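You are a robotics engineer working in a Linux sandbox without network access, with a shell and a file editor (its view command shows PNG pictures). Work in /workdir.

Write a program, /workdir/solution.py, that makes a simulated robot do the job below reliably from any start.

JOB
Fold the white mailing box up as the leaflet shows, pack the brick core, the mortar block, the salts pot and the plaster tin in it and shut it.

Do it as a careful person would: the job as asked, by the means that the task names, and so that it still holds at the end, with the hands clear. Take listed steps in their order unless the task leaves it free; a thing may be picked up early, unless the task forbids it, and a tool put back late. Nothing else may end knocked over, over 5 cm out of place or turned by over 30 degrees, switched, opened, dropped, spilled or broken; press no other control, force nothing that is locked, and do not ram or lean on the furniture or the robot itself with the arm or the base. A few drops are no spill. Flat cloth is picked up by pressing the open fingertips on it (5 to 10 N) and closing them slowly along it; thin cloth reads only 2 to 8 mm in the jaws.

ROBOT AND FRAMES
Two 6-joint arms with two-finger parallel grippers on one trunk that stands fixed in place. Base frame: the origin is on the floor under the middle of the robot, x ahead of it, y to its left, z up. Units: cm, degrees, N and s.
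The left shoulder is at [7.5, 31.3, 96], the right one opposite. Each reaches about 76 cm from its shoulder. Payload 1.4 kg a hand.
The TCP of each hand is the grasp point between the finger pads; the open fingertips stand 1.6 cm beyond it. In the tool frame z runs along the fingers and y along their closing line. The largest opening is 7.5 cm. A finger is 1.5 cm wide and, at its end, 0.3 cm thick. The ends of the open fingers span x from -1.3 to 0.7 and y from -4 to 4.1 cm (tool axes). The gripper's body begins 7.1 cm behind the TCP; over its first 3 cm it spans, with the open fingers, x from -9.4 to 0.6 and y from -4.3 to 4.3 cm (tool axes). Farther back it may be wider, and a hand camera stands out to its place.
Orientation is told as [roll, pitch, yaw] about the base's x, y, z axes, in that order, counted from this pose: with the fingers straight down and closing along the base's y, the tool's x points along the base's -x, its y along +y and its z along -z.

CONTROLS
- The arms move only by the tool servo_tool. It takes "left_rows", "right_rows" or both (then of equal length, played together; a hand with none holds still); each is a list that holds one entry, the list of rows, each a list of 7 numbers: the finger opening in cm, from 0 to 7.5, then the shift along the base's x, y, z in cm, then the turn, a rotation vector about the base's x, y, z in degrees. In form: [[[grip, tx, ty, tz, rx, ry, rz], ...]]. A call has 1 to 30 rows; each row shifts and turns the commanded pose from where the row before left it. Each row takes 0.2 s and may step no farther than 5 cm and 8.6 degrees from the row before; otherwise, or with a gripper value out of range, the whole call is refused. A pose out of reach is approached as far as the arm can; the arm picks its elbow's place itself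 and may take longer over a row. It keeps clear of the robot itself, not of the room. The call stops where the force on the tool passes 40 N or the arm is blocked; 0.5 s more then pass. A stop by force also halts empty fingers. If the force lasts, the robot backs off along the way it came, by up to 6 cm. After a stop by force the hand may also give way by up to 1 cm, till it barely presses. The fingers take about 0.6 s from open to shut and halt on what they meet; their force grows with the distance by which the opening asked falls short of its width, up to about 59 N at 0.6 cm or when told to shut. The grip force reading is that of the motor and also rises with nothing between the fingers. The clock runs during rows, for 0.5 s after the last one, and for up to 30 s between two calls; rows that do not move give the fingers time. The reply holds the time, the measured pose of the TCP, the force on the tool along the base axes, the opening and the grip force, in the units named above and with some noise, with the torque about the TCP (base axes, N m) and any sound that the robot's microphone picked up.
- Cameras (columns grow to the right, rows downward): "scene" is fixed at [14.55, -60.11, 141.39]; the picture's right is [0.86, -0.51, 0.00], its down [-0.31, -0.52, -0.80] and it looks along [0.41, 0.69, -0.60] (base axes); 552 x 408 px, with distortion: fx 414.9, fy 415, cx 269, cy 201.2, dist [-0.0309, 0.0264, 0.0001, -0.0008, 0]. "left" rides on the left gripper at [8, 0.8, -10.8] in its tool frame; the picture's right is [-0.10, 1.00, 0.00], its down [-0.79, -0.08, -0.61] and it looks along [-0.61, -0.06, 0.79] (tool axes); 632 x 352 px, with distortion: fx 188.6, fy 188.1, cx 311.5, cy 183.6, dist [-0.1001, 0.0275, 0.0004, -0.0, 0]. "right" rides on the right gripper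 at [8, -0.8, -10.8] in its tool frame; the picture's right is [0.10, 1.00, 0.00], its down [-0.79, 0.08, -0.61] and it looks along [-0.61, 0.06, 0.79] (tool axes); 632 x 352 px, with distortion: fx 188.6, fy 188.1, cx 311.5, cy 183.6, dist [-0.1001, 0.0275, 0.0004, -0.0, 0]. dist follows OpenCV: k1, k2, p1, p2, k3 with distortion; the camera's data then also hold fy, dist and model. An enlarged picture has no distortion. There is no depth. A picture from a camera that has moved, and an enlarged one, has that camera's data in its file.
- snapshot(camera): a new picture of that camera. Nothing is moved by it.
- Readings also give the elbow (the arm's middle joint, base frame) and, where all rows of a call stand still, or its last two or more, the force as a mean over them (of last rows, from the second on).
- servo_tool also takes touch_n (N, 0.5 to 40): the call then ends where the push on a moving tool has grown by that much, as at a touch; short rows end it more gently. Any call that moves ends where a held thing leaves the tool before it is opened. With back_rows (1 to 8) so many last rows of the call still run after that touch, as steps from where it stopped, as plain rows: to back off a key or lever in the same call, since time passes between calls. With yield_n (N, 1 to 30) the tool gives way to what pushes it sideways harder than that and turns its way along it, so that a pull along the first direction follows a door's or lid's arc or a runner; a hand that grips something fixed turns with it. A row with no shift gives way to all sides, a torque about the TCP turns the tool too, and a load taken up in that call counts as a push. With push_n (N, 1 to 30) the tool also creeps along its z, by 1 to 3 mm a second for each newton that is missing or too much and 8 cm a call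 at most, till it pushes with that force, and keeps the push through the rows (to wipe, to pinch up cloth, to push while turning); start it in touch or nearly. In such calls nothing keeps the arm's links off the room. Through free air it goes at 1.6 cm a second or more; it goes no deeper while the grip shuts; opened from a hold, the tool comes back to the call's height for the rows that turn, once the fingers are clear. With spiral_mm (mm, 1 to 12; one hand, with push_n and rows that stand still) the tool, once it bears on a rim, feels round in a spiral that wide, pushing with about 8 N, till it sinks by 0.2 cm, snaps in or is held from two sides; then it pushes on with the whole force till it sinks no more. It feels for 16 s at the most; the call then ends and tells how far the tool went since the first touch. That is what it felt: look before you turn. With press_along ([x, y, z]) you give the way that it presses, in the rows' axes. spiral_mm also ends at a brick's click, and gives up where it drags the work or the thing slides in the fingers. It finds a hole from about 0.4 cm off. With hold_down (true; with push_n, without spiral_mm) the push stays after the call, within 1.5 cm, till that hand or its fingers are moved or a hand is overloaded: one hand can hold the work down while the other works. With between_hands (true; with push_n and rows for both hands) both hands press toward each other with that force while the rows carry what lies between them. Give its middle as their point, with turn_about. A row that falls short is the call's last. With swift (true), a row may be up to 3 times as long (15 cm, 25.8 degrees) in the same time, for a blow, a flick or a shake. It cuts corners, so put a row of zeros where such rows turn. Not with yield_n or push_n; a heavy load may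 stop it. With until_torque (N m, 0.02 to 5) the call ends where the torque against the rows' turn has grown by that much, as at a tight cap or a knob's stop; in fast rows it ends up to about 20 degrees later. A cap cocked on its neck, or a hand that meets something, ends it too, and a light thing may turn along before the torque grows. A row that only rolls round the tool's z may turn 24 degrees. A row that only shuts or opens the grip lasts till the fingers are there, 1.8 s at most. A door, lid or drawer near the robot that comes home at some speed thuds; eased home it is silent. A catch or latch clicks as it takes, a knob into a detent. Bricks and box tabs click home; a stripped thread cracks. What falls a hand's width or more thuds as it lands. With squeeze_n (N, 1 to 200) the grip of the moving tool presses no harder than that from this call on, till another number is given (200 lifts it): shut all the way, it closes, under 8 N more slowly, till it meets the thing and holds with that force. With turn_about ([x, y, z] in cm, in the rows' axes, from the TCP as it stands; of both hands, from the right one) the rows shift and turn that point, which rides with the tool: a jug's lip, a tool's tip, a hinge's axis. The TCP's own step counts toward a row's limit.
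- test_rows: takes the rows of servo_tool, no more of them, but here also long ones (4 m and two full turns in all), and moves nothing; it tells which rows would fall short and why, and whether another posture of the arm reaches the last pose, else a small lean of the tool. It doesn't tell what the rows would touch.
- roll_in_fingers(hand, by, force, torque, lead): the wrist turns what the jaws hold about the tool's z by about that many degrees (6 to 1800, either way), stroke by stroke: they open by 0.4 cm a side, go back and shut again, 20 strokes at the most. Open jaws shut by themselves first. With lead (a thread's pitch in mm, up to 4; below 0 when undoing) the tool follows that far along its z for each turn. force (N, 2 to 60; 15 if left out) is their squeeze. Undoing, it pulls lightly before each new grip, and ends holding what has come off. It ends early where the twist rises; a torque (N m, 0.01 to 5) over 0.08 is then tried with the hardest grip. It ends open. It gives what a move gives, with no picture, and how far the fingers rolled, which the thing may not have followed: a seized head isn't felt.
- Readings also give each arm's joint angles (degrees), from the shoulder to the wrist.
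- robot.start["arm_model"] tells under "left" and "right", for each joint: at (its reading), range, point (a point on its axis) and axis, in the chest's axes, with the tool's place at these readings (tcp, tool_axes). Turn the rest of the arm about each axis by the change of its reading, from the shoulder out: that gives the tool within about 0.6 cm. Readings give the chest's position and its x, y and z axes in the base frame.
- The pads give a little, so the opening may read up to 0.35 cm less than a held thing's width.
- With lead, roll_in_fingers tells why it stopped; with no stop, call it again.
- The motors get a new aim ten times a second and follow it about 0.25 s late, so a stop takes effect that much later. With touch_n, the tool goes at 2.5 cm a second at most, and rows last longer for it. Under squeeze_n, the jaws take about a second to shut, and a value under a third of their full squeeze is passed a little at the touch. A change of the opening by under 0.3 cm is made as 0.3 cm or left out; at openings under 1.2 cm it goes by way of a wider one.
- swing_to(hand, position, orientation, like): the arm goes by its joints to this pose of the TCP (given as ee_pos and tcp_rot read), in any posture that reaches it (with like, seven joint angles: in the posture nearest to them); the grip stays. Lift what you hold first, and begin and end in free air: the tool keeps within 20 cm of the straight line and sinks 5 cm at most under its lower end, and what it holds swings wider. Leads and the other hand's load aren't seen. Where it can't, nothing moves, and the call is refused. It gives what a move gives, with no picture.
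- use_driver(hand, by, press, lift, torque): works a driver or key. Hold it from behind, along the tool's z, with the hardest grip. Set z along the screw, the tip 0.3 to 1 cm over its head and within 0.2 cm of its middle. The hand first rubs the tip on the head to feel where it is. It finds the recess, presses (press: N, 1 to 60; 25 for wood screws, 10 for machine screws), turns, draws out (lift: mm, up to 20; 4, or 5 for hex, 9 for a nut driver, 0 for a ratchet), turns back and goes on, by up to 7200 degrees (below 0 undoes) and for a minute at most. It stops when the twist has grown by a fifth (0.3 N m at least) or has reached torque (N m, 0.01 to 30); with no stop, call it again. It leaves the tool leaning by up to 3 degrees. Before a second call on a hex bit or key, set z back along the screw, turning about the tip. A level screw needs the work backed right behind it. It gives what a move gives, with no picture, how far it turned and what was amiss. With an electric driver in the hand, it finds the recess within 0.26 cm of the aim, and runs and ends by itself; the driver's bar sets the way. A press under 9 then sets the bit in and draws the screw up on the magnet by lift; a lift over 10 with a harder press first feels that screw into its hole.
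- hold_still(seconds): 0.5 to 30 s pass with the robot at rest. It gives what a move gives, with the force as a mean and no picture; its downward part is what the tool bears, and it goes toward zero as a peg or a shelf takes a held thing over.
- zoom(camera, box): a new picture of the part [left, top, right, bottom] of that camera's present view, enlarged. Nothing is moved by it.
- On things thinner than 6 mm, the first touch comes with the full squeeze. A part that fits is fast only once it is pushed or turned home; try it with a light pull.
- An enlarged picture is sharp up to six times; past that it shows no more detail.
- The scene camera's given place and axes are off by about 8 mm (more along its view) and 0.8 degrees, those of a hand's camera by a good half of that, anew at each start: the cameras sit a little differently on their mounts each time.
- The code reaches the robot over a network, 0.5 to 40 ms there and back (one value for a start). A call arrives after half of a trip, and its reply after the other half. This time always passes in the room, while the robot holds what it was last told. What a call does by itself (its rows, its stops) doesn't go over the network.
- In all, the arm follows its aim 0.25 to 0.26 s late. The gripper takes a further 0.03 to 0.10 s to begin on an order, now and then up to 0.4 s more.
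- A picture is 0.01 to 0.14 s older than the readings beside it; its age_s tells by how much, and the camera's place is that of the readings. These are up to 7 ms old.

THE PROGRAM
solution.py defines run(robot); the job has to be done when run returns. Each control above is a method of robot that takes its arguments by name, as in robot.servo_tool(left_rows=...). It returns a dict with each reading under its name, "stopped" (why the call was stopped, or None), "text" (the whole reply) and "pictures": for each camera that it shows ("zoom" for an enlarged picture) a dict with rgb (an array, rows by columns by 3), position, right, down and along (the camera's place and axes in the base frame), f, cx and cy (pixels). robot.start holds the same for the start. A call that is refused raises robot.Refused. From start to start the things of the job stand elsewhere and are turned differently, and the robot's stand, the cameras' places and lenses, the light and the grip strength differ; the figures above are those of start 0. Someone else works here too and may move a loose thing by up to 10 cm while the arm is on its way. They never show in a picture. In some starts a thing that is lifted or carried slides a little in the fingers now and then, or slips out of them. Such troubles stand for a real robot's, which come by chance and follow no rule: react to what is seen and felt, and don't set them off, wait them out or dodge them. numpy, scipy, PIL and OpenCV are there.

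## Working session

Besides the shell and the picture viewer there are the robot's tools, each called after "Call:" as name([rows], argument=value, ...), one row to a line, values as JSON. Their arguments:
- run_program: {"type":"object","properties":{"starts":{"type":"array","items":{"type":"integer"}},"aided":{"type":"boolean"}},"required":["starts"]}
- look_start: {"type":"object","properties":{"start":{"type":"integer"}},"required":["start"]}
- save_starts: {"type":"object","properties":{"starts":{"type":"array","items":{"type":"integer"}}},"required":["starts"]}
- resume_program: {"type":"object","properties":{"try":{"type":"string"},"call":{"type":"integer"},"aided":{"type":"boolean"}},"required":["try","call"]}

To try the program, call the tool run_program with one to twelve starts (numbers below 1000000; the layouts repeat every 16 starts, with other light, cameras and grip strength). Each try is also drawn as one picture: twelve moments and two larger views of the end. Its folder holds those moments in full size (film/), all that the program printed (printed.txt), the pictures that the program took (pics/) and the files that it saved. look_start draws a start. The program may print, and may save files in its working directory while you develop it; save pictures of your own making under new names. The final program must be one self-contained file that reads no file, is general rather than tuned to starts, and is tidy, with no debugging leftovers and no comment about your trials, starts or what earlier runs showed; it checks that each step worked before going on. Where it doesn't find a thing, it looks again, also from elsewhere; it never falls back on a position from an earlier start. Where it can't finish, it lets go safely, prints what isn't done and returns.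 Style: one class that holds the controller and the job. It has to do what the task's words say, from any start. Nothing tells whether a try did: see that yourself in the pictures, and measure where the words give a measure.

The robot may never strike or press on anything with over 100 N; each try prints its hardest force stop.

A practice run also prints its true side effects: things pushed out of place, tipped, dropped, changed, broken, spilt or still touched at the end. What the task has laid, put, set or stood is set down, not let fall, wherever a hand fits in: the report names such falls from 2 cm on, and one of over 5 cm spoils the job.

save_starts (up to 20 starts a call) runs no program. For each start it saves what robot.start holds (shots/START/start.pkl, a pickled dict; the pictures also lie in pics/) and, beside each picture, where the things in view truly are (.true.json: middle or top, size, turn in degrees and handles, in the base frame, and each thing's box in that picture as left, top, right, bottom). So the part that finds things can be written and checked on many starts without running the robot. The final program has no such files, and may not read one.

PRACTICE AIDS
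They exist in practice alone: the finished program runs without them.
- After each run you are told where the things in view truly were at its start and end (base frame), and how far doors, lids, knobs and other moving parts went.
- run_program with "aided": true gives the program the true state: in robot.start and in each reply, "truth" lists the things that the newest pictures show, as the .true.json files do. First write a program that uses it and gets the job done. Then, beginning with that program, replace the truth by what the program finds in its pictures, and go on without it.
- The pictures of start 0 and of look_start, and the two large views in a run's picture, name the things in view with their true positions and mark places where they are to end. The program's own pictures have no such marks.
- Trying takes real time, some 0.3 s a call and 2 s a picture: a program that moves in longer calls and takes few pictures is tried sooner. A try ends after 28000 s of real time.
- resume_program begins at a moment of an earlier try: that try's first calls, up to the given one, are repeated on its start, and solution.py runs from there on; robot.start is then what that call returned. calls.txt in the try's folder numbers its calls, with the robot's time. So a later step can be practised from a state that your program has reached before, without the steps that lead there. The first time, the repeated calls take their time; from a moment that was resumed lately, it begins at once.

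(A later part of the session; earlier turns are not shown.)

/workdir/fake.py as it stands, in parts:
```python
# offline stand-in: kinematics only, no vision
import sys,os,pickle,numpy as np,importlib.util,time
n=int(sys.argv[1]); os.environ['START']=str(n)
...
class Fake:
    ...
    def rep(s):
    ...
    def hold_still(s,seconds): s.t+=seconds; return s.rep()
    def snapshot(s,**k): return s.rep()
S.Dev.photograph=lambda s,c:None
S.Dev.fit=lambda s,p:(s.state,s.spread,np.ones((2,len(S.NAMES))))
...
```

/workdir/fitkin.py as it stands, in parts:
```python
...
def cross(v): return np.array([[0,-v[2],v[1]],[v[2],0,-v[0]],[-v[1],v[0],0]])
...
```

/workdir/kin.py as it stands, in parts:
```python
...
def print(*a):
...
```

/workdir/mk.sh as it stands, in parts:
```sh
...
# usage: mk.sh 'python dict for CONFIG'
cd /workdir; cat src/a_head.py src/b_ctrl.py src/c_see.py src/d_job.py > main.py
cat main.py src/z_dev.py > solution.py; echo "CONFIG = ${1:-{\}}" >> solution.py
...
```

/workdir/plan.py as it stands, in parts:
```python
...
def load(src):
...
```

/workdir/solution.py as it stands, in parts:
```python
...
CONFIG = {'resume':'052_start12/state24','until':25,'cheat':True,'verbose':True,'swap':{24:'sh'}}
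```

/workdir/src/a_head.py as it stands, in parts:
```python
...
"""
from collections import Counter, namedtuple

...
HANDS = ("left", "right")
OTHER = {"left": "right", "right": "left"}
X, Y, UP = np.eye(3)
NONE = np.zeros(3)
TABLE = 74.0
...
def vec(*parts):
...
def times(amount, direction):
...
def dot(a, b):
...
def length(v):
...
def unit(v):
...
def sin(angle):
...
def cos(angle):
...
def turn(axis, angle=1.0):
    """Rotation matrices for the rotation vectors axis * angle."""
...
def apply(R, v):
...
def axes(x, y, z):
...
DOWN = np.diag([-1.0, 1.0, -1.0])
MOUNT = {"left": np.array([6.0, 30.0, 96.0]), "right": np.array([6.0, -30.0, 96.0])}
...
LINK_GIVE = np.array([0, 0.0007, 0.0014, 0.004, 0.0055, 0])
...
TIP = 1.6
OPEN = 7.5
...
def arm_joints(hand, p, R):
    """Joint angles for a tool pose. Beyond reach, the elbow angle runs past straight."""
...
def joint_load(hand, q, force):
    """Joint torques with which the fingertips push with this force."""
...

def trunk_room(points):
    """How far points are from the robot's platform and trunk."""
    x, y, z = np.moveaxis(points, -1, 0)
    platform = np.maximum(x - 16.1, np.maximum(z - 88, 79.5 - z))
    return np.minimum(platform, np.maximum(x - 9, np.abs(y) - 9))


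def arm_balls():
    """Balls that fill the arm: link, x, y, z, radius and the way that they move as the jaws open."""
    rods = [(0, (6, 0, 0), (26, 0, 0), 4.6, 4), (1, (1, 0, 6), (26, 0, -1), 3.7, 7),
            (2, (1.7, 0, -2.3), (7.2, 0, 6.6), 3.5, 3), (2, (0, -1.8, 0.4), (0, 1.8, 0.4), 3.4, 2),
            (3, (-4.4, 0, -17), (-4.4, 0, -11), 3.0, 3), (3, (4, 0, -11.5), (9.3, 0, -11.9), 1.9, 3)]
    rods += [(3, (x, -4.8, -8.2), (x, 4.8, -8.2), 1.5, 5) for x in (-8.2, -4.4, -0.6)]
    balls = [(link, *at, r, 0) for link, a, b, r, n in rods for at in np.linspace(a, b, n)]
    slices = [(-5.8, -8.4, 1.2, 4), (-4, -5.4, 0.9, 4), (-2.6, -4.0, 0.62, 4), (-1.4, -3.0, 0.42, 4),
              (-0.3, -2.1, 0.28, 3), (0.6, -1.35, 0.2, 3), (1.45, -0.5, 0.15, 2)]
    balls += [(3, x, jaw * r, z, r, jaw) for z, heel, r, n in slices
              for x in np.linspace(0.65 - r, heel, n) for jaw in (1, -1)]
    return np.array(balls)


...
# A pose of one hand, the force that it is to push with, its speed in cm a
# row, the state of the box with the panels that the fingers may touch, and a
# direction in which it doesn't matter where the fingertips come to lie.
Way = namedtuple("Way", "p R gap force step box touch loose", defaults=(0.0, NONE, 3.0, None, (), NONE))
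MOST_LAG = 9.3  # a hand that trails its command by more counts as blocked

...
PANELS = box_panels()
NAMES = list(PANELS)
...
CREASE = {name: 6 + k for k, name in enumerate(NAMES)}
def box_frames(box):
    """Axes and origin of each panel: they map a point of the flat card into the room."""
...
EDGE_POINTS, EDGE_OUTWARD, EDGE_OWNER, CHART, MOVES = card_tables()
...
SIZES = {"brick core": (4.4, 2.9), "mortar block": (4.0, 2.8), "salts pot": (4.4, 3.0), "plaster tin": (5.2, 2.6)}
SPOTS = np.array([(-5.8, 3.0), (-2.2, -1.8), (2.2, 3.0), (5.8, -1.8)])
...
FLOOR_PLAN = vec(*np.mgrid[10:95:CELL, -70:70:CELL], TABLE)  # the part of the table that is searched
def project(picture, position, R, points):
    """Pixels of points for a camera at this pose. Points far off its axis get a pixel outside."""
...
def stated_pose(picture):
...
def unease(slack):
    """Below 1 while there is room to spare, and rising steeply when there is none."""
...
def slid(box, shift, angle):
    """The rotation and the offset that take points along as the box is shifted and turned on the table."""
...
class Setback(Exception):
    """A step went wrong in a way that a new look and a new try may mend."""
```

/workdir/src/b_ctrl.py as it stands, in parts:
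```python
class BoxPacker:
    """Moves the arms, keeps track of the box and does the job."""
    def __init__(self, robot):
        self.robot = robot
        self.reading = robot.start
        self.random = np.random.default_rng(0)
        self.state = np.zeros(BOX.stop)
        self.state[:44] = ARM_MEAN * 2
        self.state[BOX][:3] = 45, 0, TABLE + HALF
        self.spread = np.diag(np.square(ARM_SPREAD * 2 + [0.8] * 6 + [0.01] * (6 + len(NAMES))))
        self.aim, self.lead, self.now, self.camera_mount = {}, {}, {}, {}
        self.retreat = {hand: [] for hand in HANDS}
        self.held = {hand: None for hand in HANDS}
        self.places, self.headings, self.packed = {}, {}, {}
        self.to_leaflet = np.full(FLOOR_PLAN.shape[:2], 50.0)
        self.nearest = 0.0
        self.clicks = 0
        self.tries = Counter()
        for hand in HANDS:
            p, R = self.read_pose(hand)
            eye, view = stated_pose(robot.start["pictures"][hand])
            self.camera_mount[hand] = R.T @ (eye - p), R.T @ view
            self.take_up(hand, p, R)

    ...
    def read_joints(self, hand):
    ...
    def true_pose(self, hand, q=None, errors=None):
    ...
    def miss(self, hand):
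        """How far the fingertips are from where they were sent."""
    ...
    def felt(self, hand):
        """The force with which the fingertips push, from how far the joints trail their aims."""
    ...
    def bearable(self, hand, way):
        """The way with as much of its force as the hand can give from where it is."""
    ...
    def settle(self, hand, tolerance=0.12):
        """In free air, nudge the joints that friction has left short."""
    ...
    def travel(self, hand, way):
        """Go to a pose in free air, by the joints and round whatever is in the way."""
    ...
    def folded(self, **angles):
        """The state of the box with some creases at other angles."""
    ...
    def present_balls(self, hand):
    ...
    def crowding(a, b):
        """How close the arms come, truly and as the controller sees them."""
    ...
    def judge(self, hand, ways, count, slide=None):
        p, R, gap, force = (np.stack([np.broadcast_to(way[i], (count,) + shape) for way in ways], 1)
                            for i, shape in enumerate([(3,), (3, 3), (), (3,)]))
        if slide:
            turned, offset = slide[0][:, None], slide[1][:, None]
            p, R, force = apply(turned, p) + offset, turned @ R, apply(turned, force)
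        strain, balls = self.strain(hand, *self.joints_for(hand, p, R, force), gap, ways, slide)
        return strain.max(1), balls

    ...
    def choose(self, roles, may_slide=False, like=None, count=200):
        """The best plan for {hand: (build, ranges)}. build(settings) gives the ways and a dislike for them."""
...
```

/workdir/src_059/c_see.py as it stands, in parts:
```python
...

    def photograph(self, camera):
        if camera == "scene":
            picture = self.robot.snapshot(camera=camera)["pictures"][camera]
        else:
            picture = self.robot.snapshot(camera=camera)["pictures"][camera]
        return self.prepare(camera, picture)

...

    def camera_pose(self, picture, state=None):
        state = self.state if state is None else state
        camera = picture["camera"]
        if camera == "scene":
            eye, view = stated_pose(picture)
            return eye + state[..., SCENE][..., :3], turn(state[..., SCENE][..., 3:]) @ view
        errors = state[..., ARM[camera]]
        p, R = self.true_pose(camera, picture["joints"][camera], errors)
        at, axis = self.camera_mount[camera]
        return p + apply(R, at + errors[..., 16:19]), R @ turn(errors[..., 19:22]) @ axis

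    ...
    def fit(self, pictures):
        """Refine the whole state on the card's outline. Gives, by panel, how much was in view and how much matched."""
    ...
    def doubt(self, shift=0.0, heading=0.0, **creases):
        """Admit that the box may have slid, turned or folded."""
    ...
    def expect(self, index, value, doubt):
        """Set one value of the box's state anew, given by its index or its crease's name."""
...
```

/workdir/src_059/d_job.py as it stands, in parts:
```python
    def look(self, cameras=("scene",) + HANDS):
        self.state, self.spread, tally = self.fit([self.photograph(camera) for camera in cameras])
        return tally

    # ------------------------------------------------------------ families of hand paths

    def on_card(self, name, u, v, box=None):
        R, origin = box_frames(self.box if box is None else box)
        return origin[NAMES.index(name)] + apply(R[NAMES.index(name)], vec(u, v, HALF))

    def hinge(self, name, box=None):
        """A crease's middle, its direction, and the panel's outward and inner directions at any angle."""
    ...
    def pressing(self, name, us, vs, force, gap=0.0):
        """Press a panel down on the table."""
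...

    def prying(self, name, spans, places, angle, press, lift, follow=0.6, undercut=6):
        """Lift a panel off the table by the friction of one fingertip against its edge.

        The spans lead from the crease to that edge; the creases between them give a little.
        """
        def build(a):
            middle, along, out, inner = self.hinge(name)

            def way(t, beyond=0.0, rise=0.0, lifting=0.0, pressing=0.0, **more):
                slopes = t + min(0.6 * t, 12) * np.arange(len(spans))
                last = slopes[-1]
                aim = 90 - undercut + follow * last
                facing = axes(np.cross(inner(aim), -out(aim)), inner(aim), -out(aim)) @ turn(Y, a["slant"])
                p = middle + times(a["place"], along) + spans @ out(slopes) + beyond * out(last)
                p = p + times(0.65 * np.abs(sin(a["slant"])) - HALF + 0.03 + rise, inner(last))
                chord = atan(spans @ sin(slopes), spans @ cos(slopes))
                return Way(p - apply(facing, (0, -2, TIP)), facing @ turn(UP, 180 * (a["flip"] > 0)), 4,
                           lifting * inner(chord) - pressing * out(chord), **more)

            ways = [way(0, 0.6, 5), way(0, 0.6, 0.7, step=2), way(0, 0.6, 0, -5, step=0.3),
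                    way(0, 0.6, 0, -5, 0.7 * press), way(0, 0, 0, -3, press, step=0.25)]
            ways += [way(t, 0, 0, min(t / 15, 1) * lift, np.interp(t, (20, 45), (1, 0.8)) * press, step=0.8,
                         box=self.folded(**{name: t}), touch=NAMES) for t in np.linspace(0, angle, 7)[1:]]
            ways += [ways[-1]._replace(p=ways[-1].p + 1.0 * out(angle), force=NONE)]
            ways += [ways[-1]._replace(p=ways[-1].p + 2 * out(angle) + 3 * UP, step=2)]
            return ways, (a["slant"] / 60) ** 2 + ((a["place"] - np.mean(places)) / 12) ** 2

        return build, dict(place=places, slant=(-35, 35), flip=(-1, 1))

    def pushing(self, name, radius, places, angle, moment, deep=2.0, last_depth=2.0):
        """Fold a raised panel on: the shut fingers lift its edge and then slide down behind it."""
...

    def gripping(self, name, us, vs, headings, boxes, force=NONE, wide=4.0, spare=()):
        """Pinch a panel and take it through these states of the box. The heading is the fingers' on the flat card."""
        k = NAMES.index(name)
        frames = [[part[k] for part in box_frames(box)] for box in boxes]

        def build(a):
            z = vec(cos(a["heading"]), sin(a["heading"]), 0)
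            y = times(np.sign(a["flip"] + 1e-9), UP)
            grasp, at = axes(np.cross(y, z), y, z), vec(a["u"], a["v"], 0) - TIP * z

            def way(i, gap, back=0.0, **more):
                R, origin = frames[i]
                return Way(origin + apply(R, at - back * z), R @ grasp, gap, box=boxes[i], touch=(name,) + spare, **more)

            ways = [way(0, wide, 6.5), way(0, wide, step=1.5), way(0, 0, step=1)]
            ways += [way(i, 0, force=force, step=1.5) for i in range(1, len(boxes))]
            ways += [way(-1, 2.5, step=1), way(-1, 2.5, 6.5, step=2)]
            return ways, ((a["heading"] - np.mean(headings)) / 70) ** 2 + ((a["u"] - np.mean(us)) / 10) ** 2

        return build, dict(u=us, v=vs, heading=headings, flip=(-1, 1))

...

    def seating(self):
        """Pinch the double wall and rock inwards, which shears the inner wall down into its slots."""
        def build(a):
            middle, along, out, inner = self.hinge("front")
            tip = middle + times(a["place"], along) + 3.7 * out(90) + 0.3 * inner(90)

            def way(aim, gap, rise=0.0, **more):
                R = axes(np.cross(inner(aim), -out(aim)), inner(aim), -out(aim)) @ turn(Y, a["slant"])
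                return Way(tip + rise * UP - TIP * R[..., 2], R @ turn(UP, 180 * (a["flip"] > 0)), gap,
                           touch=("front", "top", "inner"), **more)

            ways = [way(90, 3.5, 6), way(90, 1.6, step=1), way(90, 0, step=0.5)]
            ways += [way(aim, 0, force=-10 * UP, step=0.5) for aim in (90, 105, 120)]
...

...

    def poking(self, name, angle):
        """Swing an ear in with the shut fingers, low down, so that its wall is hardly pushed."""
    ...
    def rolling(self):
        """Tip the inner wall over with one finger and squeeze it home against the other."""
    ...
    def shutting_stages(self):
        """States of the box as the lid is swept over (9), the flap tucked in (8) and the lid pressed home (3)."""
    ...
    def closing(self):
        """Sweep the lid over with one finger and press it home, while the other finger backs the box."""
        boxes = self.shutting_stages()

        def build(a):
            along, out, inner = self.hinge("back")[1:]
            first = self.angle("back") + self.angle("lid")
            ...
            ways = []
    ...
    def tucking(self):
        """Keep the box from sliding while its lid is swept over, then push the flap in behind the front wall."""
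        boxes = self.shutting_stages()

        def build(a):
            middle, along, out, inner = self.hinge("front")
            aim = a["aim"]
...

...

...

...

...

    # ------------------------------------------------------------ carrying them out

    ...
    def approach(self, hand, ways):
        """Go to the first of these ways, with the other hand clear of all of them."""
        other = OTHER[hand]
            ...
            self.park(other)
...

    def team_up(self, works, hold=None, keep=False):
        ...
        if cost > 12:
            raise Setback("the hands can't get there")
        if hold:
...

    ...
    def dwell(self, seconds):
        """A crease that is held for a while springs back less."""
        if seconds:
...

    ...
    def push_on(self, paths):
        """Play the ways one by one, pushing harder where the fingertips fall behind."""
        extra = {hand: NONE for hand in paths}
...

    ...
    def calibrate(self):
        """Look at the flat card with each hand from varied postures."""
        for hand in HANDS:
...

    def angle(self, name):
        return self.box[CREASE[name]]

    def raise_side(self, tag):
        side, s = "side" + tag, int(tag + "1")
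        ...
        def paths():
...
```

```bash
cd /workdir; df -h /workdir | tail -1; python3 - <<'E'
s=open('src/a_head.py').read()
a=s.index('def trunk_room'); b=s.index('def arm_balls')
s=s[:a]+'''def trunk_room(points):
    """How far points are from the robot's platform and trunk."""
    x, y, z = np.moveaxis(points, -1, 0)
    beyond = np.array([[x - 16.1, np.maximum(z - 88, 79.5 - z)], [x - 9, np.abs(y) - 9]])
    return (np.hypot(*np.maximum(beyond, 0).swapaxes(0, 1)) + np.minimum(beyond.max(1), 0)).min(0)


'''+s[b:]
s=s.replace('''# row, the state of the box with the panels that the fingers may touch, and a
# direction in which it doesn't matter where the fingertips come to lie.
Way = namedtuple("Way", "p R gap force step box touch loose", defaults=(0.0, NONE, 3.0, None, (), NONE))''',
'''# row, the state of the box with the panels that the fingers may touch, a
# direction in which it doesn't matter where the fingertips come to lie, and
# whether the pose stays where it is if the box is moved.
Way = namedtuple("Way", "p R gap force step box touch loose fixed", defaults=(0.0, NONE, 3.0, None, (), NONE, False))''')
s=s.replace('''    """A step went wrong in a way that a new look and a new try may mend."""
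''','''    """A step went wrong in a way that a new look and a new try may mend."""


class Unfinished(Exception):
    """The job can't be finished."""
''')
open('src/a_head.py','w').write(s)
s=open('src/b_ctrl.py').read()
s=s.replace('''            turned, offset = slide[0][:, None], slide[1][:, None]
''','''            fixed = np.array([[way.fixed] for way in ways])
            turned, offset = np.where(fixed[..., None], np.eye(3), slide[0][:, None]), slide[1][:, None] * ~fixed
''')
s=s.replace("        self.tries = Counter()\n","")
open('src/b_ctrl.py','w').write(s)
s=open('src/a_head.py').read().replace("Counter, namedtuple","namedtuple"); open('src/a_head.py','w').write(s)

s=open('src/c_see.py').read()
a=s.index('    def photograph'); b=s.index('    def camera_pose')
s=s[:a]+'''    def photograph(self, camera, close=False):
        """A new picture with the arms' readings at that time. A close one of the scene shows only the box."""
        if close and camera == "scene":
            whole = dict(self.robot.start["pictures"]["scene"], camera=camera)
            R, origin = (part[EDGE_OWNER] for part in box_frames(self.box))
            points = (apply(R, EDGE_POINTS[:]) + origin)[::4, None] + 4 * np.vstack([np.eye(3), -np.eye(3)])
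            pixels = project(whole, *self.camera_pose(whole), points).reshape(-1, 2)
            corners = np.clip([pixels.min(0), pixels.max(0)], 0, whole["rgb"].shape[1::-1])
            picture = self.robot.zoom(camera=camera, box=corners.astype(int).ravel().tolist())["pictures"]["zoom"]
        else:
            picture = self.robot.snapshot(camera=camera)["pictures"][camera]
        picture = dict(picture, camera=camera, joints={hand: self.read_joints(hand) for hand in HANDS},
                       gaps={hand: self.reading[hand + "_finger_gap"] for hand in HANDS}, shake=0.3)
        if camera in HANDS:
            (eye, view), (at, axis) = stated_pose(picture), self.camera_mount[camera]
            R = view @ axis.T
            q = arm_joints(camera, eye - R @ at, R)
            picture["joints"][camera] = q - LINK_GIVE * joint_load(camera, q, self.now[camera].force)
            picture["shake"] = 1 + length(self.now[camera].force) / 5
        return self.develop(picture)

    def develop(self, picture):
        white = cv2.GaussianBlur(np.log(picture["rgb"].min(2).astype(np.float32) + 20), (0, 0), 0.8)
        return dict(picture, white=white)

'''+s[b:]
s+='''    def look(self, cameras=("scene",) + HANDS):
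        self.state, self.spread, tally = self.fit([self.photograph(camera, True) for camera in cameras])
        return tally

    def check(self, **angles):
        for name, angle in angles.items():
            self.expect(name, angle, 8)
        self.doubt(0.5, 2)
        self.look()

'''
open('src/c_see.py','w').write(s)

s=open('src/d_job.py').read()
s=s[s.index('    # ------------------------------------------------------------ families'):s.index('    # ------------------------------------------------------------ carrying them out')]
s=s.replace('''    def prying(self''','''    def dragging(self, stages):
        """Slide the card through these states with the open fingertips on its floor."""
        press, ranges = self.pressing("base", (-5, 5), (-4, 4), 5, 6)

        def build(a):
            ways, dislike = press(a)
            hover, near, down = ways
            for box in stages()[1:]:
                turned, offset = slid(self.box, box[:3] - self.box[:3], box[5] - self.box[5])
                near, hover, at = (way._replace(p=apply(turned, way.p) + offset, R=turned @ way.R, box=box)
                                   for way in (ways[1], ways[0], down))
                ways.append(at._replace(force=down.force + 2.5 * unit(at.p - ways[-1].p), step=1))
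            return ways + [near._replace(step=0.3), hover], dislike

        return build, ranges

    def prying(self''')
a=s.index('    def gripping('); b=s.index('    def seating(')
s=s[:a]+'''    def gripping(self, name, us, vs, headings, stages, force=NONE, wide=4.0, spare=()):
        """Pinch a panel and take it through these states of the box. The heading is the fingers' on the flat card."""
        def build(a):
            boxes = stages()
            z = vec(cos(a["heading"]), sin(a["heading"]), 0)
            y = times(np.sign(a["flip"] + 1e-9), UP)
            grasp, at = axes(np.cross(y, z), y, z), vec(a["u"], a["v"], 0) - TIP * z

            def way(box, gap, back=0.0, **more):
                R, origin = (part[NAMES.index(name)] for part in box_frames(box))
                return Way(origin + apply(R, at - back * z), R @ grasp, gap, box=box, touch=(name,) + spare, **more)

            ways = [way(boxes[0], wide, 6.5), way(boxes[0], wide, step=1.5), way(boxes[0], 0, step=1)]
            ways += [way(box, 0, force=force, step=1.5) for box in boxes[1:]]
            ways += [way(boxes[-1], 2.5, step=1), way(boxes[-1], 2.5, 6.5, step=2)]
            return ways, ((a["heading"] - np.mean(headings)) / 70) ** 2 + ((a["u"] - np.mean(us)) / 10) ** 2

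        return build, dict(u=us, v=vs, heading=headings, flip=(-1, 1))

    def handling(self, stages, force=NONE):
        """Take the tray through these states by its double wall."""
        return self.gripping("front", (-5, 5), (-10.2, -10.2), (55, 125), stages, force, spare=("top", "inner"))

    def clamping(self):
        """Hold the tray down by its double wall."""
        build, ranges = self.handling(lambda: [self.box] * 2, -8 * UP)

        def hold(a):
            ways, dislike = build(a)
            return ways[:4], dislike

        return hold, ranges

    def tipping(self, angle=75):
        """Bend the back wall's crease by tipping the tray up about it."""
        def tipped(by, back):
            box = self.folded(back=back)
            box[3] -= by
            box[:3] += self.hinge("back")[0] - self.hinge("back", box)[0]
            return box

        return self.handling(lambda: [tipped(t, max(t, self.angle("back"))) for t in np.linspace(0, angle, 9)]
                             + [tipped(t, max(t, 0.55 * angle)) for t in np.linspace(angle, 0, 5)[1:]], -2 * UP)

    def winging(self, name, back, angle=157):
        """Roll a wing over on to the lid, which is held at this slope."""
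        def stages():
            first = max(self.angle(name), 25)
            boxes = [self.folded(**{name: first})]
            boxes += [self.folded(back=back, lid=0, flap=min(0, 120 - t), **{name: t})
                      for t in [*np.linspace(first, angle, 6), 120, 94]]
            return boxes + [self.folded(back=35, lid=0, **{name: 94})]

        s = PANELS[name].outward[0]
        return self.gripping(name, sorted((13.1 * s, 13.6 * s)), (23.4, 23.9), (-125 - 15 * s, -55 - 15 * s), stages,
                             wide=6.5, spare=("flap", "lid"))

    def flapping(self, back, angle=113):
        """Bend the flap only so far that it will still press against the front wall from inside."""
        def stages():
            first, last = self.box, self.folded(back=back, lid=0, flap=angle)
            return [first + t * (last - first) for t in np.linspace(0, 1, 7)] + [
                self.folded(back=b, lid=0, flap=t) for b, t in ((back, 85), (40, 69), (30, 67))]

        return self.gripping("flap", (-6, 6), (30, 30.4), (-145, -35), stages)

    def carrying(self, name, spot):
        """Take a sample from where it is and set it down on this spot of the box's floor."""
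        wide = min(SIZES[name][0] + 1.4, OPEN)

        def build(a):
            heading = a["heading"]
            if name in self.headings:
                heading = self.headings[name] + 90 * np.round((heading - self.headings[name]) / 90)
            R = turn(UP, heading) @ DOWN @ turn(Y, a["lean"])
            turned = turn(UP, a["turn"]) @ R
            take = np.append(self.places[name][:2], TABLE + 2.0) + 0 * R[..., 2]
            at = vec(spot[0] + a["u"], spot[1] + a["v"])
            put = self.on_card("base", at[..., 0], at[..., 1]) + 2.0 * UP
            ways = [Way(take + 4 * UP - 3 * R[..., 2], R, OPEN), Way(take, R, OPEN, step=1.5, touch=(name,)),
                    Way(take, R, 0, touch=(name,)), Way(take + 3 * UP, R, 0, step=1.5, touch=(name,))]
            ways = [way._replace(fixed=True) for way in ways]
            ways += [Way(put + 7 * UP, turned, 0), Way(put + 1 * UP, turned, wide, step=1.5),
                     Way(put, turned, wide, -3 * UP, step=0.5), Way(put + 8 * UP, turned, wide, step=2)]
            return ways, ((a["lean"] / 50) ** 2 + (a["turn"] / 300) ** 2 + (a["u"] ** 2 + a["v"] ** 2) / 4
                          + sum(unease(3 * (length(at - other) - 5.2)) for other in self.packed.values()))

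        return build, dict(heading=(-180, 180), lean=(-50, 35), turn=(-150, 150), u=(-0.6, 0.6), v=(-0.4, 0.8))

'''+s[b:]
s=s.replace('''press it home, while the other finger backs the box."""
        boxes = self.shutting_stages()

        def build(a):
''','''press it home, while the other finger backs the box."""
        def build(a):
            boxes = self.shutting_stages()
''').replace('''behind the front wall."""
        boxes = self.shutting_stages()

        def build(a):
''','''behind the front wall."""
        def build(a):
            boxes = self.shutting_stages()
''')
s=s.replace('''    def on_card(self''','''    def angle(self, name):
        return self.box[CREASE[name]]

    def on_card(self''')
open('src/d_ways.py','w').write(s)
E
cat > src/e_job.py <<'E'
    # ------------------------------------------------------------ carrying them out

    def note(self, *a):
        pass

    def park(self, hand):
        self.travel(hand, Way(MOUNT[hand] * (1, 1.3, 1) + (22, 0, 4), DOWN, self.now[hand].gap))

    def let_go(self):
        for hand in HANDS:
            ways, self.retreat[hand] = self.retreat[hand], []
            if ways:
                self.follow({hand: ways})

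    def approach(self, hand, ways):
        """Go to the first of these ways, with the other hand clear of all of them."""
        other = OTHER[hand]
        if not self.retreat[other] and self.crowding(self.judge(hand, ways, 1)[1], self.present_balls(other)).max() > 0.5:
            self.park(other)
        self.travel(hand, ways[0])

    @staticmethod
    def ways(plan, hand):
        return plan.roles[hand][0](plan.settings[hand])[0]

    def best_plan(self, works, help=None, may_slide=False):
        plans = [self.choose({hand: work, **({OTHER[hand]: help} if help else {})}, may_slide)
                 for work in works for hand in HANDS]
        return min(plans, key=lambda plan: plan.cost)

    def arrange(self, works, help=None, may_slide=True):
        """Plan a step. Where it is awkward, first slide the box to a better place."""
        plan = self.best_plan(works, help)
        self.note("plan", plan)
        if may_slide and plan.cost > 4.5:
            elsewhere = self.best_plan(works, help, True)
            self.note("else", elsewhere)
            if elsewhere.cost < plan.cost - 1.5:
                self.slide(*elsewhere.slide.values())
                plan = self.choose(elsewhere.roles, like=elsewhere)
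                self.note("then", plan)
        if plan.cost > 15:
            raise Setback("the hands can't get there")
        return plan

    def team_up(self, works, hold=None, may_slide=True):
        """Have one hand hold the box, if need be, and the other wait over its work. Gives that hand and its ways."""
        plan = self.arrange(works, hold, may_slide)
        hand = next(iter(plan.roles))
        if hold:
            holder = OTHER[hand]
            self.approach(holder, self.ways(plan, holder))
            self.look((holder,))
            ways = self.ways(plan, holder)
            self.follow({holder: ways[1:]})
            self.retreat[holder] = [ways[1]._replace(step=0.2 if ways[1].gap > 5 else 1), ways[0]]
            self.doubt(0.2, 0.5)
        self.approach(hand, self.ways(plan, hand))
        self.look()
        return hand, self.ways(plan, hand)

    def touch_on(self, hand, ways):
        """All ways begin with a hover, a place close by the work and the first touch."""
        self.follow({hand: ways[1:2]})
        self.settle(hand)
        self.follow({hand: ways[2:3]})

    def leave(self, hand, ways, dwell=0):
        """A crease that is held for a while springs back less."""
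        if dwell:
            self.reading = self.robot.hold_still(seconds=dwell)
        self.follow({hand: ways})
        self.let_go()

    def play(self, hand, ways, *stops, dwell=0):
        """Follow the ways in a few goes."""
        self.touch_on(hand, ways)
        for a, b in zip((3,) + stops, stops + (-2,)):
            self.follow({hand: ways[a:b]})
        self.leave(hand, ways[-2:], dwell)

    def bend(self, hand, ways, dwell=0):
        """Follow the ways as hard as it takes."""
        self.touch_on(hand, ways)
        self.push_on({hand: ways[3:-2]})
        self.leave(hand, ways[-2:], dwell)

    def twist(self, hand, ways, peak, dwell):
        """Follow the ways of a pinch, with a pause at one of them."""
        self.touch_on(hand, ways)
        self.held[hand] = "card"
        for way in ways[3:peak + 1]:
            self.follow({hand: [way]})
        if dwell:
            self.reading = self.robot.hold_still(seconds=dwell)
        if ways[peak + 1:-2]:
            self.follow({hand: ways[peak + 1:-2]})
        self.held[hand] = None
        self.leave(hand, ways[-2:])

    def push_on(self, paths):
        """Play the ways one by one, pushing harder where the fingertips fall behind."""
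        extra = {hand: NONE for hand in paths}
        stages = [dict(zip(paths, ways)) for ways in zip(*paths.values())]
        for stage in stages:
            for _ in range(3):
                self.follow({hand: [self.bearable(hand, way._replace(force=way.force + extra[hand]))]
                             for hand, way in stage.items()})
                worst = 0
                for hand, way in stage.items():
                    short, more = (v - way.loose * dot(v, way.loose) for v in (-self.miss(hand), extra[hand]))
                    more = 0.85 * more + np.clip(short, -1.5, 1.5) * (1.0, 1.0, 3.0)
                    extra[hand] = more * min(1, 1 / (length(more / (5, 5, 14)) + 1e-9))
                    worst = max(worst, length(short * (1, 1, 1.5)))
                if worst < (0.45 if stage is stages[-1] else 0.8):
                    break
            if worst > 3:
                break

    # ------------------------------------------------------------ the steps

    def calibrate(self):
        """Look at the flat card with each hand from varied postures."""
        for hand in HANDS:
            seen = []

            def build(a):
                R = turn(vec(a["about x"], a["about y"], 0)) @ turn(UP, a["heading"]) @ DOWN
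                p = vec(self.box[0] + a["x"], self.box[1] + a["y"] * np.sign(MOUNT[hand][1]), TABLE + a["z"])
                at, axis = self.camera_mount[hand]
                facing = dot(apply(R, axis[:, 2]), unit(self.on_card("base", 0, 4) - p - apply(R, at)))
                wrist = arm_joints(hand, p, R)[..., 3:] / (25, 25, 60)
                alike = sum(np.exp(-dot(wrist - old, wrist - old) / 2) for old in seen)
                return [Way(p, R, 0.0)], alike + 3 * (1 - facing)

            ranges = {"x": (-12, 6), "y": (-5, 16), "z": (8, 16), "about x": (-35, 35), "about y": (-35, 35),
                      "heading": (-180, 180)}
            ways = []
            for _ in range(6):
                ways += self.ways(self.choose({hand: (build, ranges)}, count=120), hand)
                seen.append(arm_joints(hand, *ways[-1][:2])[3:] / (25, 25, 60))
            for i in np.argsort([wrist[2] for wrist in seen]):
                self.approach(hand, [ways[i]])
                self.look((hand,))
            self.park(hand)

    def survey(self):
        for hand in HANDS:
            self.park(hand)
        self.find_card()
        self.nearest = self.box[0] - 8
        self.calibrate()
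        self.find_things()

    def slide(self, x, y, angle):
        """Shift and turn the box on the table."""
        pose = [0, 1, 5]
        goal = self.box[pose] + (x, y, angle)

        def stages():
            boxes = np.tile(self.box, (5, 1))
            boxes[:, pose] = np.linspace(self.box[pose], goal, 5)
            return list(boxes)

        if self.angle("inner") > 60:
            self.twist(*self.team_up([self.handling(stages)], may_slide=False), 6, 0)
        else:
            self.bend(*self.team_up([self.dragging(stages)], may_slide=False))
        self.box[pose] = goal
        self.doubt(1.5, 4)
        self.check()

    def raise_side(self, side):
        s = PANELS[side].outward[0]
        hold = self.pressing("base", sorted((-1 * s, -5.5 * s)), (-3.5, 3.5), 26, 6)
        if self.angle(side) < 13:
            self.play(*self.team_up([self.prying(side, [5.47], (-4, 4), 50, 8.7, 4)], hold), 4, 5, dwell=8)
            self.check(**{side: 24})
        if self.angle(side) >= 13:
            self.bend(*self.team_up([self.pushing(side, 5.47, (-5, 5), 151, 18, 2.0, 0.9)], hold), dwell=12)
            self.check(**{side: 88}, **{ear: -22 for ear in NAMES if PANELS[ear].parent == side})

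    def fold_ear(self, ear):
        self.bend(*self.team_up([self.poking(ear, 152)], self.pressing("base", (-6, 6), (-6, 6), 15, 6)), dwell=12)
        self.check(**{ear: 88, PANELS[ear].parent: 87})

    def square_side(self, side):
        hold = self.pressing("base", (-6, 6), (-5, 5), 15, 6)
        self.play(*self.team_up([self.pushing(side, 5.47, (-5, 5), 95, 18)], hold))
        self.check(**{side: 88})

    def raise_front(self, front):
        if self.angle(front) < 7:
            work = self.prying(front, [5.48, 0.63, 5.32], (-2, 2), 33, 6, 2.5, 0.7)
            self.play(*self.team_up([work], self.pressing("base", (-2, 2), (-2, 3), 22, 6)), 4, 5, 9, dwell=8)
            self.check(front=13, top=0, inner=0)
        if self.angle(front) >= 7:
            work = self.pushing(front, 11.43, (-2, 2), 100, 26, 4.5, 4.5)
            self.bend(*self.team_up([work], self.pressing("base", (-2, 2), (0, 4), 19, 6)), dwell=10)
            self.check(front=52, top=5, inner=3)

    def roll_front(self):
        if self.angle("top") + self.angle("inner") < 150:
            self.bend(*self.team_up([self.rolling()], self.pressing("base", (-3, 3), (2, 5), 19, 6)))
            self.check(front=90, top=75, inner=105)
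        if self.angle("top") + self.angle("inner") >= 150 and self.clicks < 2:
            self.play(*self.team_up([self.seating()]))
            self.check(front=90, top=90, inner=90)

    def raise_back(self, back):
        self.twist(*self.team_up([self.tipping()]), 10, 10)
        self.check(back=31, lid=0)

    def fold_wing(self, wing):
        works = [self.winging(wing, back) for back in (35, 55)]
        self.twist(*self.team_up(works, self.pressing("base", (-6, 6), (-4.5, -1), 15, 6)), 8, 12)
        self.check(**{wing: 92, "back": 32, "lid": 0, "flap": 0})

    def fold_flap(self, flap):
        self.twist(*self.team_up([self.flapping(back) for back in (20, 32)], self.clamping()), 8, 10)
        self.check(flap=67, back=25, lid=0)

    def pack(self, name):
        free = [spot for spot in SPOTS if all(length(spot - other) > 3 for other in self.packed.values())]
        plan = self.arrange([self.carrying(name, spot) for spot in free])
        hand = next(iter(plan.roles))
        self.approach(hand, self.ways(plan, hand))
        self.find_things()
        ways = self.ways(plan, hand)
        self.follow({hand: ways[1:2]})
        self.settle(hand, 0.25)
        self.follow({hand: ways[2:3]}, squeeze_n=15)
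        self.held[hand] = name
        del self.places[name]
        self.follow({hand: ways[3:4]})
        self.travel(hand, ways[4])
        self.follow({hand: [way._replace(gap=0) for way in ways[5:7]]})
        self.held[hand] = None
        self.follow({hand: [ways[6]._replace(force=NONE, step=1)]}, squeeze_n=200)
        self.follow({hand: ways[7:]})
        self.packed[name] = (turn(UP, -self.box[5]) @ (ways[6].p - self.box[:3]))[:2]
        self.check()

    def shut(self):
        plan = self.arrange([self.closing()], self.tucking())
        hand, other = plan.roles
        self.approach(other, self.ways(plan, other))
        self.travel(hand, self.ways(plan, hand)[0])
        self.look()
        ways = {each: self.ways(plan, each) for each in HANDS}
        for each in (other, hand):
            self.touch_on(each, ways[each])
        self.push_on({hand: ways[hand][3:12]})
        self.follow({hand: ways[hand][12:15]})
        self.follow({other: ways[other][12:14]})
        self.settle(other)
        self.push_on({each: ways[each][14:-2] for each in HANDS})
        self.leave(hand, ways[hand][-2:], 8)
        self.leave(other, ways[other][-2:])
        self.check(lid=93, back=88, flap=86)

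    # ------------------------------------------------------------ the job

    def persist(self, step, *arguments, done, enough=None, tries=5):
        """Repeat a step till it has worked. From the third try on, less is enough."""
        for attempt in range(tries + 1):
            if done() or (attempt >= 2 and enough and enough()):
                return
            if attempt < tries:
                try:
                    self.note("try", step.__name__, *arguments)
                    step(*arguments)
                except Setback as setback:
                    self.note("setback", setback)
                    self.let_go()
                    self.check()
        raise Unfinished(" ".join([step.__name__.replace("_", " "), *arguments]))

    def fold(self, step, name, good, enough):
        self.persist(step, name, done=lambda: self.angle(name) >= good, enough=lambda: self.angle(name) >= enough)

    def by_distance(self, kind):
        return sorted((name for name in NAMES if kind in name), key=lambda name: self.hinge(name)[0][0])

    def steps(self):
        S = [self.survey]
        S += [lambda i=i: self.fold(self.raise_side, self.by_distance("side")[i], 80, 70) for i in range(2)]
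        S += [lambda n=n: self.fold(self.fold_ear, n, 80, 70) for n in NAMES if "ear" in n]
        S += [lambda n=n: self.fold(self.square_side, n, 83, 70) for n in ("side+", "side-")]
        S += [lambda: self.fold(self.raise_front, "front", 40, 30)]
        S += [lambda: self.persist(self.roll_front, done=lambda: self.clicks >= 2)]
        S += [lambda: self.fold(self.raise_back, "back", 22, 15)]
        S += [lambda n=n: self.fold(self.fold_wing, n, 86, 82) for n in ("wing+", "wing-")]
        S += [lambda: self.fold(self.fold_flap, "flap", 58, 50)]
        S += [lambda n=n: self.persist(self.pack, n, done=lambda: n in self.packed) for n in SIZES]
        S += [lambda: self.persist(self.shut, done=lambda: self.angle("back") + self.angle("lid") > 170, tries=1)]
        return S


def run(robot):
    job = BoxPacker(robot)
    for step in job.steps():
        step()
E
git init -q 2>/dev/null; mv src/d_job.py old_d_job.txt
sed -i 's#src/d_job.py#src/d_ways.py src/e_job.py#' mk.sh
cat > src/z_dev.py <<'E'


# ================= development harness =================
import os, pickle, time, traceback, sys
np.set_printoptions(precision=2, suppress=True, linewidth=220)
import types
_m = types.ModuleType('solmod'); sys.modules['solmod'] = _m; _m.Way = Way; Way.__module__ = 'solmod'
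LIVE = 'runs' in os.getcwd()
def LOG(*a):
    if LIVE:
        with open('log.txt', 'a') as f: print(*a, file=f)
    else: print(*a, flush=True)
def DUMP(name, x):
    if LIVE:
        with open(name, 'ab') as f: pickle.dump(x, f)
def START(): return int(os.getcwd().split('start')[-1].split('_')[0]) if LIVE else int(os.environ.get('START', 0))
PART = {'front wall': 'front', 'wall top': 'top', 'inner wall': 'inner', 'back wall': 'back', 'lid': 'lid', 'lid flap': 'flap'}
for _w, _t in (('right', '+'), ('left', '-')):
    PART.update({_w + ' side': 'side' + _t, _w + ' front ear': 'front ear' + _t, _w + ' back ear': 'back ear' + _t, _w + ' lid wing': 'wing' + _t})
SHORT = {n: n.replace('front ear', 'fe').replace('back ear', 'be').replace('side', 's').replace('wing', 'w') for n in NAMES}
class Proxy:
    def __init__(s, r, calls=0):
        s.r = r; s.start = r.start; s.Refused = r.Refused; s.calls = calls; s.moves = 0; s.truth = {}; s.age = {}; s.absorb(r.start)
    def absorb(s, rep):
        T = rep.get('truth') or []
        if isinstance(T, dict): T = T['things']
        T = {t['name'].replace('white mailing box ', ''): t for t in T}
        s.age.update({k: s.moves for k in T}); s.truth.update(T)
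    def __getattr__(s, n):
        def f(**k):
            s.calls += 1; s.moves += n not in ('snapshot', 'zoom'); rep = getattr(s.r, n)(**k); s.absorb(rep)
            for l in rep.get('text', '').split('\n'):
                if any(w in l.lower() for w in ('sound', 'heard', 'click', 'thud', 'out of reach')): LOG(f'   ## c{s.calls}', l[-100:])
            if rep.get('stopped'): LOG(f'   ## c{s.calls} stopped', rep['stopped'])
            return rep
        return f
    def angles(s): return {PART[k]: t['now'] for k, t in s.truth.items() if k in PART and s.age.get(k) == s.moves}
    def text(s, full=False):
        b = s.truth.get('white mailing box')
        if not b: return ''
        now = {SHORT[PART[k]]: round(t['now']) for k, t in sorted(s.truth.items()) if k in PART}; now['at'] = '%.1f,%.1f,%.0f/%s' % (*b['centre'][:2], b['yaw'], b['tilt'])
        old = s.__dict__.setdefault('shown', {k: 0 for k in SHORT.values()})
        new = {k: v for k, v in now.items() if full and v or (v != old.get(k) if k == 'at' else abs(v - old.get(k, 0)) > 1)}; old.update(new)
        return ' '.join(f'{k}={v}' for k, v in new.items())
def fmt(x):
    if isinstance(x, Plan): return f'{x.cost:.1f} ' + ' '.join(h[0] + fmt(v) for h, v in x.settings.items()) + (' SLIDE' + fmt(x.slide) if x.slide else '')
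    if isinstance(x, dict): return '{' + ' '.join(f'{k}:{fmt(v)}' for k, v in x.items()) + '}'
    return f'{x:.1f}' if isinstance(x, float) else str(x)
class Dev(BoxPacker):
    cheat = True
    def note(s, *a): LOG(f' c{s.robot.calls}', *map(fmt, a))
    def follow(s, paths, **k):
        super().follow(paths, **k)
        for h in paths:
            if s.now[h].step >= 2 and not s.now[h].force.any() and length(s.miss(h)) < 0.7:
                t = s.robot.text()
                if t: LOG(f"   . c{s.robot.calls} {h[0]} |", t)
                continue
            LOG(f"   . c{s.robot.calls} {h[0]} z{(lambda p, R: p[2] + TIP * R[2, 2] - TABLE)(*s.true_pose(h)):.1f}", *np.round(turn(UP, -s.box[5]) @ s.miss(h), 1), 'F', *np.round(turn(UP, -s.box[5]) @ s.felt(h), 1), *(['g', s.reading[h + '_finger_gap']] if s.now[h].gap or s.held[h] else []), '|', s.robot.text())
    def send(s, aims, **k):
        try: return super().send(aims, **k)
        finally: s.record()
    def record(s):
        box = s.box.copy()
        for k, t in s.robot.truth.items():
            if k in PART: box[CREASE[PART[k]]] = t['now']
        rec = dict(call=s.robot.calls, box=box, truth=dict(s.robot.truth), hands={})
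        for h in HANDS:
            q = s.read_joints(h); F = s.felt(h)
            rec['hands'][h] = (*s.true_pose(h, q - LINK_GIVE * joint_load(h, q, F)), s.reading[h + '_finger_gap'], F, s.now[h].p, s.now[h].R, s.now[h].gap)
        DUMP('rec.pkl', rec)
    def develop(s, p):
        s.__dict__.setdefault('raw', []).append(dict(p, rgb=cv2.imencode('.png', p['rgb'])[1]))
        return super().develop(p)
    def event(s, kind, before, **more):
        DUMP('looks.pkl', dict(kind=kind, call=s.robot.calls, pictures=s.__dict__.pop('raw', []), before=before, state=s.state.copy(), spread=s.spread.copy(), mount=s.camera_mount,
             truth=dict(s.robot.truth), angles=s.robot.angles(), packed=dict(s.packed), places=dict(s.places), **more))
    def things_cheat(s):
        for n, t in s.robot.truth.items():
            if n in SIZES and n not in s.packed and n not in s.held.values():
                s.places[n] = np.array(t['centre'])
                if n == 'mortar block': s.headings[n] = t['yaw']
    def find_card(s):
        if not s.cheat: return super().find_card()
        for c in HANDS + ('scene',): s.photograph(c)
        s.event('find_card', (s.state.copy(), s.spread.copy()))
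        b = s.robot.truth['white mailing box']; s.things_cheat()
        s.expect(0, b['centre'][0], 1); s.expect(1, b['centre'][1], 1); s.expect(5, b['yaw'], 2)
        foot = {0: 74, 1: 69, 2: 57, 3: 75, 4: 63, 5: 71, 6: 72, 7: 62, 8: 58, 9: 63, 10: 71, 11: 67, 12: 67, 13: 62, 14: 71, 15: 62}[START() % 16]
        s.to_leaflet = np.hypot(np.maximum(foot - FLOOR_PLAN[..., 0], 0), np.maximum(np.abs(FLOOR_PLAN[..., 1] - b['centre'][1]) - 30, 0))
        s.look(('scene',))
    def find_things(s):
        for c in HANDS + ('scene',): s.photograph(c)
        s.event('things', (s.state.copy(), s.spread.copy())); s.things_cheat()
    def look(s, cameras=('scene',) + HANDS, expected=None):
        before = s.state.copy(), s.spread.copy()
        pictures = [s.photograph(c, True) for c in cameras]
        if expected is not None: s.doubt(0.5, 2)
        for n, v in s.robot.angles().items():
            if abs(v - s.angle(n)) > 1: s.expect(n, v, 1)
        b = s.robot.truth['white mailing box']
        if s.robot.age['white mailing box'] == s.robot.moves:
            if length(s.box[:2] - b['centre'][:2]) > 2 or abs((s.box[5] - b['yaw'] + 180) % 360 - 180) > 4:
                LOG('   POSE OFF', s.box[[0, 1, 5]], b['centre'][:2], b['yaw'])
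                s.expect(0, b['centre'][0], 1); s.expect(1, b['centre'][1], 1); s.expect(5, s.box[5] + (b['yaw'] - s.box[5] + 180) % 360 - 180, 2)
        s.state, s.spread, t = s.fit(pictures)
        s.event('look' if expected is None else 'check', before, expected=expected)
        if expected is not None: LOG(f' c{s.robot.calls} check {int(t[1].sum())}/{int(t[0].sum())}', ' '.join(f'{SHORT[n]}={s.angle(n):.0f}' for n in expected), '@', *np.round(s.box[[0, 1, 5]], 1))
        return t
    def check(s, **angles):
        if not LIVE:
            for n, v in angles.items(): s.expect(n, v, 1)
            if angles.get('top') == 90: s.clicks = 2
            return
        s.look(expected=angles)
def run(robot):
    first = 0; job = None
    src = CONFIG.get('resume', {}); src = src.get(START()) if isinstance(src, dict) else src
    if src and robot.start.get('clock', 0) > 0.01:
        calls, D, first, start = pickle.load(open(f'/workdir/runs/{src}.pkl', 'rb'))
        job = Dev.__new__(Dev); job.__dict__.update(D); job.robot = Proxy(robot, calls); job.robot.truth = {**job.old_truth, **job.robot.truth}; job.robot.start = start
    else: job = Dev(Proxy(robot))
    job.cheat = CONFIG.get('cheat', True)
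    steps = job.steps()
    for i in range(first, min(len(steps), CONFIG.get('until', 99))):
        LOG(f'== {i} call {job.robot.calls} t={job.reading["clock"]:.0f} cpu={time.process_time():.0f}')
        try: steps[i]()
        except Exception: LOG(traceback.format_exc()[-400:]); break
        job.old_truth = job.robot.truth
        if LIVE: pickle.dump((job.robot.calls, {k: v for k, v in job.__dict__.items() if k != 'robot'}, i + 1, dict(job.robot.start)), open(f'state{i + 1}.pkl', 'wb'))
    LOG(f'== end call {job.robot.calls} t={job.reading["clock"]:.0f} cpu={time.process_time():.0f}', job.robot.text(True))
E
./mk.sh "{}"
python3 - <<'E'
s=open('/workdir/fake.py').read()
s=s.replace("import sys,os,","import os; os.environ['OMP_NUM_THREADS']=os.environ['OPENBLAS_NUM_THREADS']='1'\nimport sys,")
s=s.replace("S.Dev.photograph=lambda s,c:None","S.Dev.photograph=lambda s,*a:None\nS.Dev.look=lambda s,*a,**k:None\nS.Dev.record=lambda s:None")
open('/workdir/fake.py','w').write(s)
E
(python3 fake.py 12 | grep -v '^   \.' > /tmp/f12.txt & python3 fake.py 5 | grep -v '^   \.' > /tmp/f5.txt; wait); sed 's/{[^}]*}//g' /tmp/f12.txt | tr '\n' ';' | cut -c1-3000; echo; grep -A1 -B2 SLIDE /tmp/f5.txt | sed 's/[lr]{[^}]*}//g' | tr '\n' ';'; tail -5 /tmp/f5.txt
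```

```text
/dev/vda        252G  2.6G   79G   4% /
== 0 call 0 t=0 cpu=0;== 1 call 16 t=48 cpu=2; c16 try raise_side side-; c16 plan 2.2 r l; c27 plan 1.8 r l;== 2 call 61 t=127 cpu=7; c61 try raise_side side+; c61 plan 1.9 l r; c73 plan 2.2 l r;== 3 call 88 t=195 cpu=12; c88 try fold_ear front ear+; c88 plan 7.5 r l; c88 else 2.1 r l SLIDE; c88 plan 0.0 r; c97 then 1.8 r l;== 4 call 120 t=254 cpu=22; c120 try fold_ear back ear+; c120 plan 1.7 l r;== 5 call 142 t=297 cpu=24; c142 try fold_ear front ear-; c142 plan 4.2 r l;== 6 call 163 t=336 cpu=26; c163 try fold_ear back ear-; c163 plan 3.2 l r;== 7 call 184 t=379 cpu=29;== 8 call 184 t=379 cpu=29;== 9 call 184 t=379 cpu=29; c184 try raise_front front; c184 plan 2.9 r l; c197 plan 3.1 r l;== 10 call 222 t=458 cpu=34; c222 try roll_front; c222 plan 3.2 r l; c247 plan 0.1 l;== 11 call 253 t=507 cpu=38; c253 try raise_back back; c253 plan 0.2 l;== 12 call 267 t=534 cpu=40; c267 try fold_wing wing+; c267 plan 29.4 l r; c267 else 1.6 l r SLIDE; c267 plan 0.2 r; c276 then 1.2 l r;== 13 call 291 t=590 cpu=60; c291 try fold_wing wing-; c291 plan 14.9 l r; c291 else 1.7 l r SLIDE; c291 plan 0.2 r; c299 then 1.1 l r;== 14 call 314 t=642 cpu=81; c314 try fold_flap flap; c314 plan 0.4 l r;== 15 call 329 t=680 cpu=87; c329 try pack brick core; c329 plan 0.4 l;== 16 call 338 t=699 cpu=92; c338 try pack mortar block; c338 plan 0.6 l;== 17 call 346 t=716 cpu=97; c346 try pack salts pot; c346 plan 0.8 r;== 18 call 355 t=734 cpu=100; c355 try pack plaster tin; c355 plan 1.6 r;== 19 call 363 t=748 cpu=102; c363 try shut; c363 plan 2.9 l r;== end call 397 t=801 cpu=111 at=44.7,-0.7,23/0;cpu 112.23423862457275;

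 c16 try raise_side side-; c16 plan 5.6  ; c16 else 1.5   SLIDE{x:-8.0 y:1.4 turn:8.3}; c16 plan 1.0 ;--; c78 try fold_ear front ear+; c78 plan 7.9  ; c78 else 3.0   SLIDE{x:0.0 y:-9.3 turn:-32.9}; c78 plan 0.0 ;--; c275 try fold_wing wing+; c275 plan 53.3  ; c275 else 1.9   SLIDE{x:0.0 y:-5.5 turn:26.2}; c275 plan 0.1 ;--; c299 try fold_wing wing-; c299 plan 9.7  ; c299 else 1.4   SLIDE{x:4.2 y:-2.5 turn:-8.5}; c299 plan 0.1 ;--; c346 try pack mortar block; c346 plan 20.3 ; c346 else 20.3  SLIDE{x:-2.3 y:-2.5 turn:3.5}; c346 setback the hands can't get there; c346 try pack mortar block; c346 plan 20.2 ; c346 else 20.3  SLIDE{x:2.6 y:-1.0 turn:4.4}; c346 setback the hands can't get there; c346 try pack mortar block; c346 plan 20.3 ; c346 else 20.3  SLIDE{x:-2.5 y:0.4 turn:6.5}; c346 setback the hands can't get there; c346 try pack mortar block; c346 plan 20.3 ; c346 else 20.3  SLIDE{x:-0.6 y:1.2 turn:-1.6}; c346 setback the hands can't get there; c346 try pack mortar block; c346 plan 20.2 ; c346 else 20.3  SLIDE{x:-1.2 y:-0.0 turn:3.9}; c346 setback the hands can't get there;    raise Unfinished(" ".join([step.__name__.replace("_", " "), *arguments]))
sol.Unfinished: pack mortar block

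== end call 346 t=707 cpu=147 at=52.8,8.8,19/0
cpu 148.80013394355774
```

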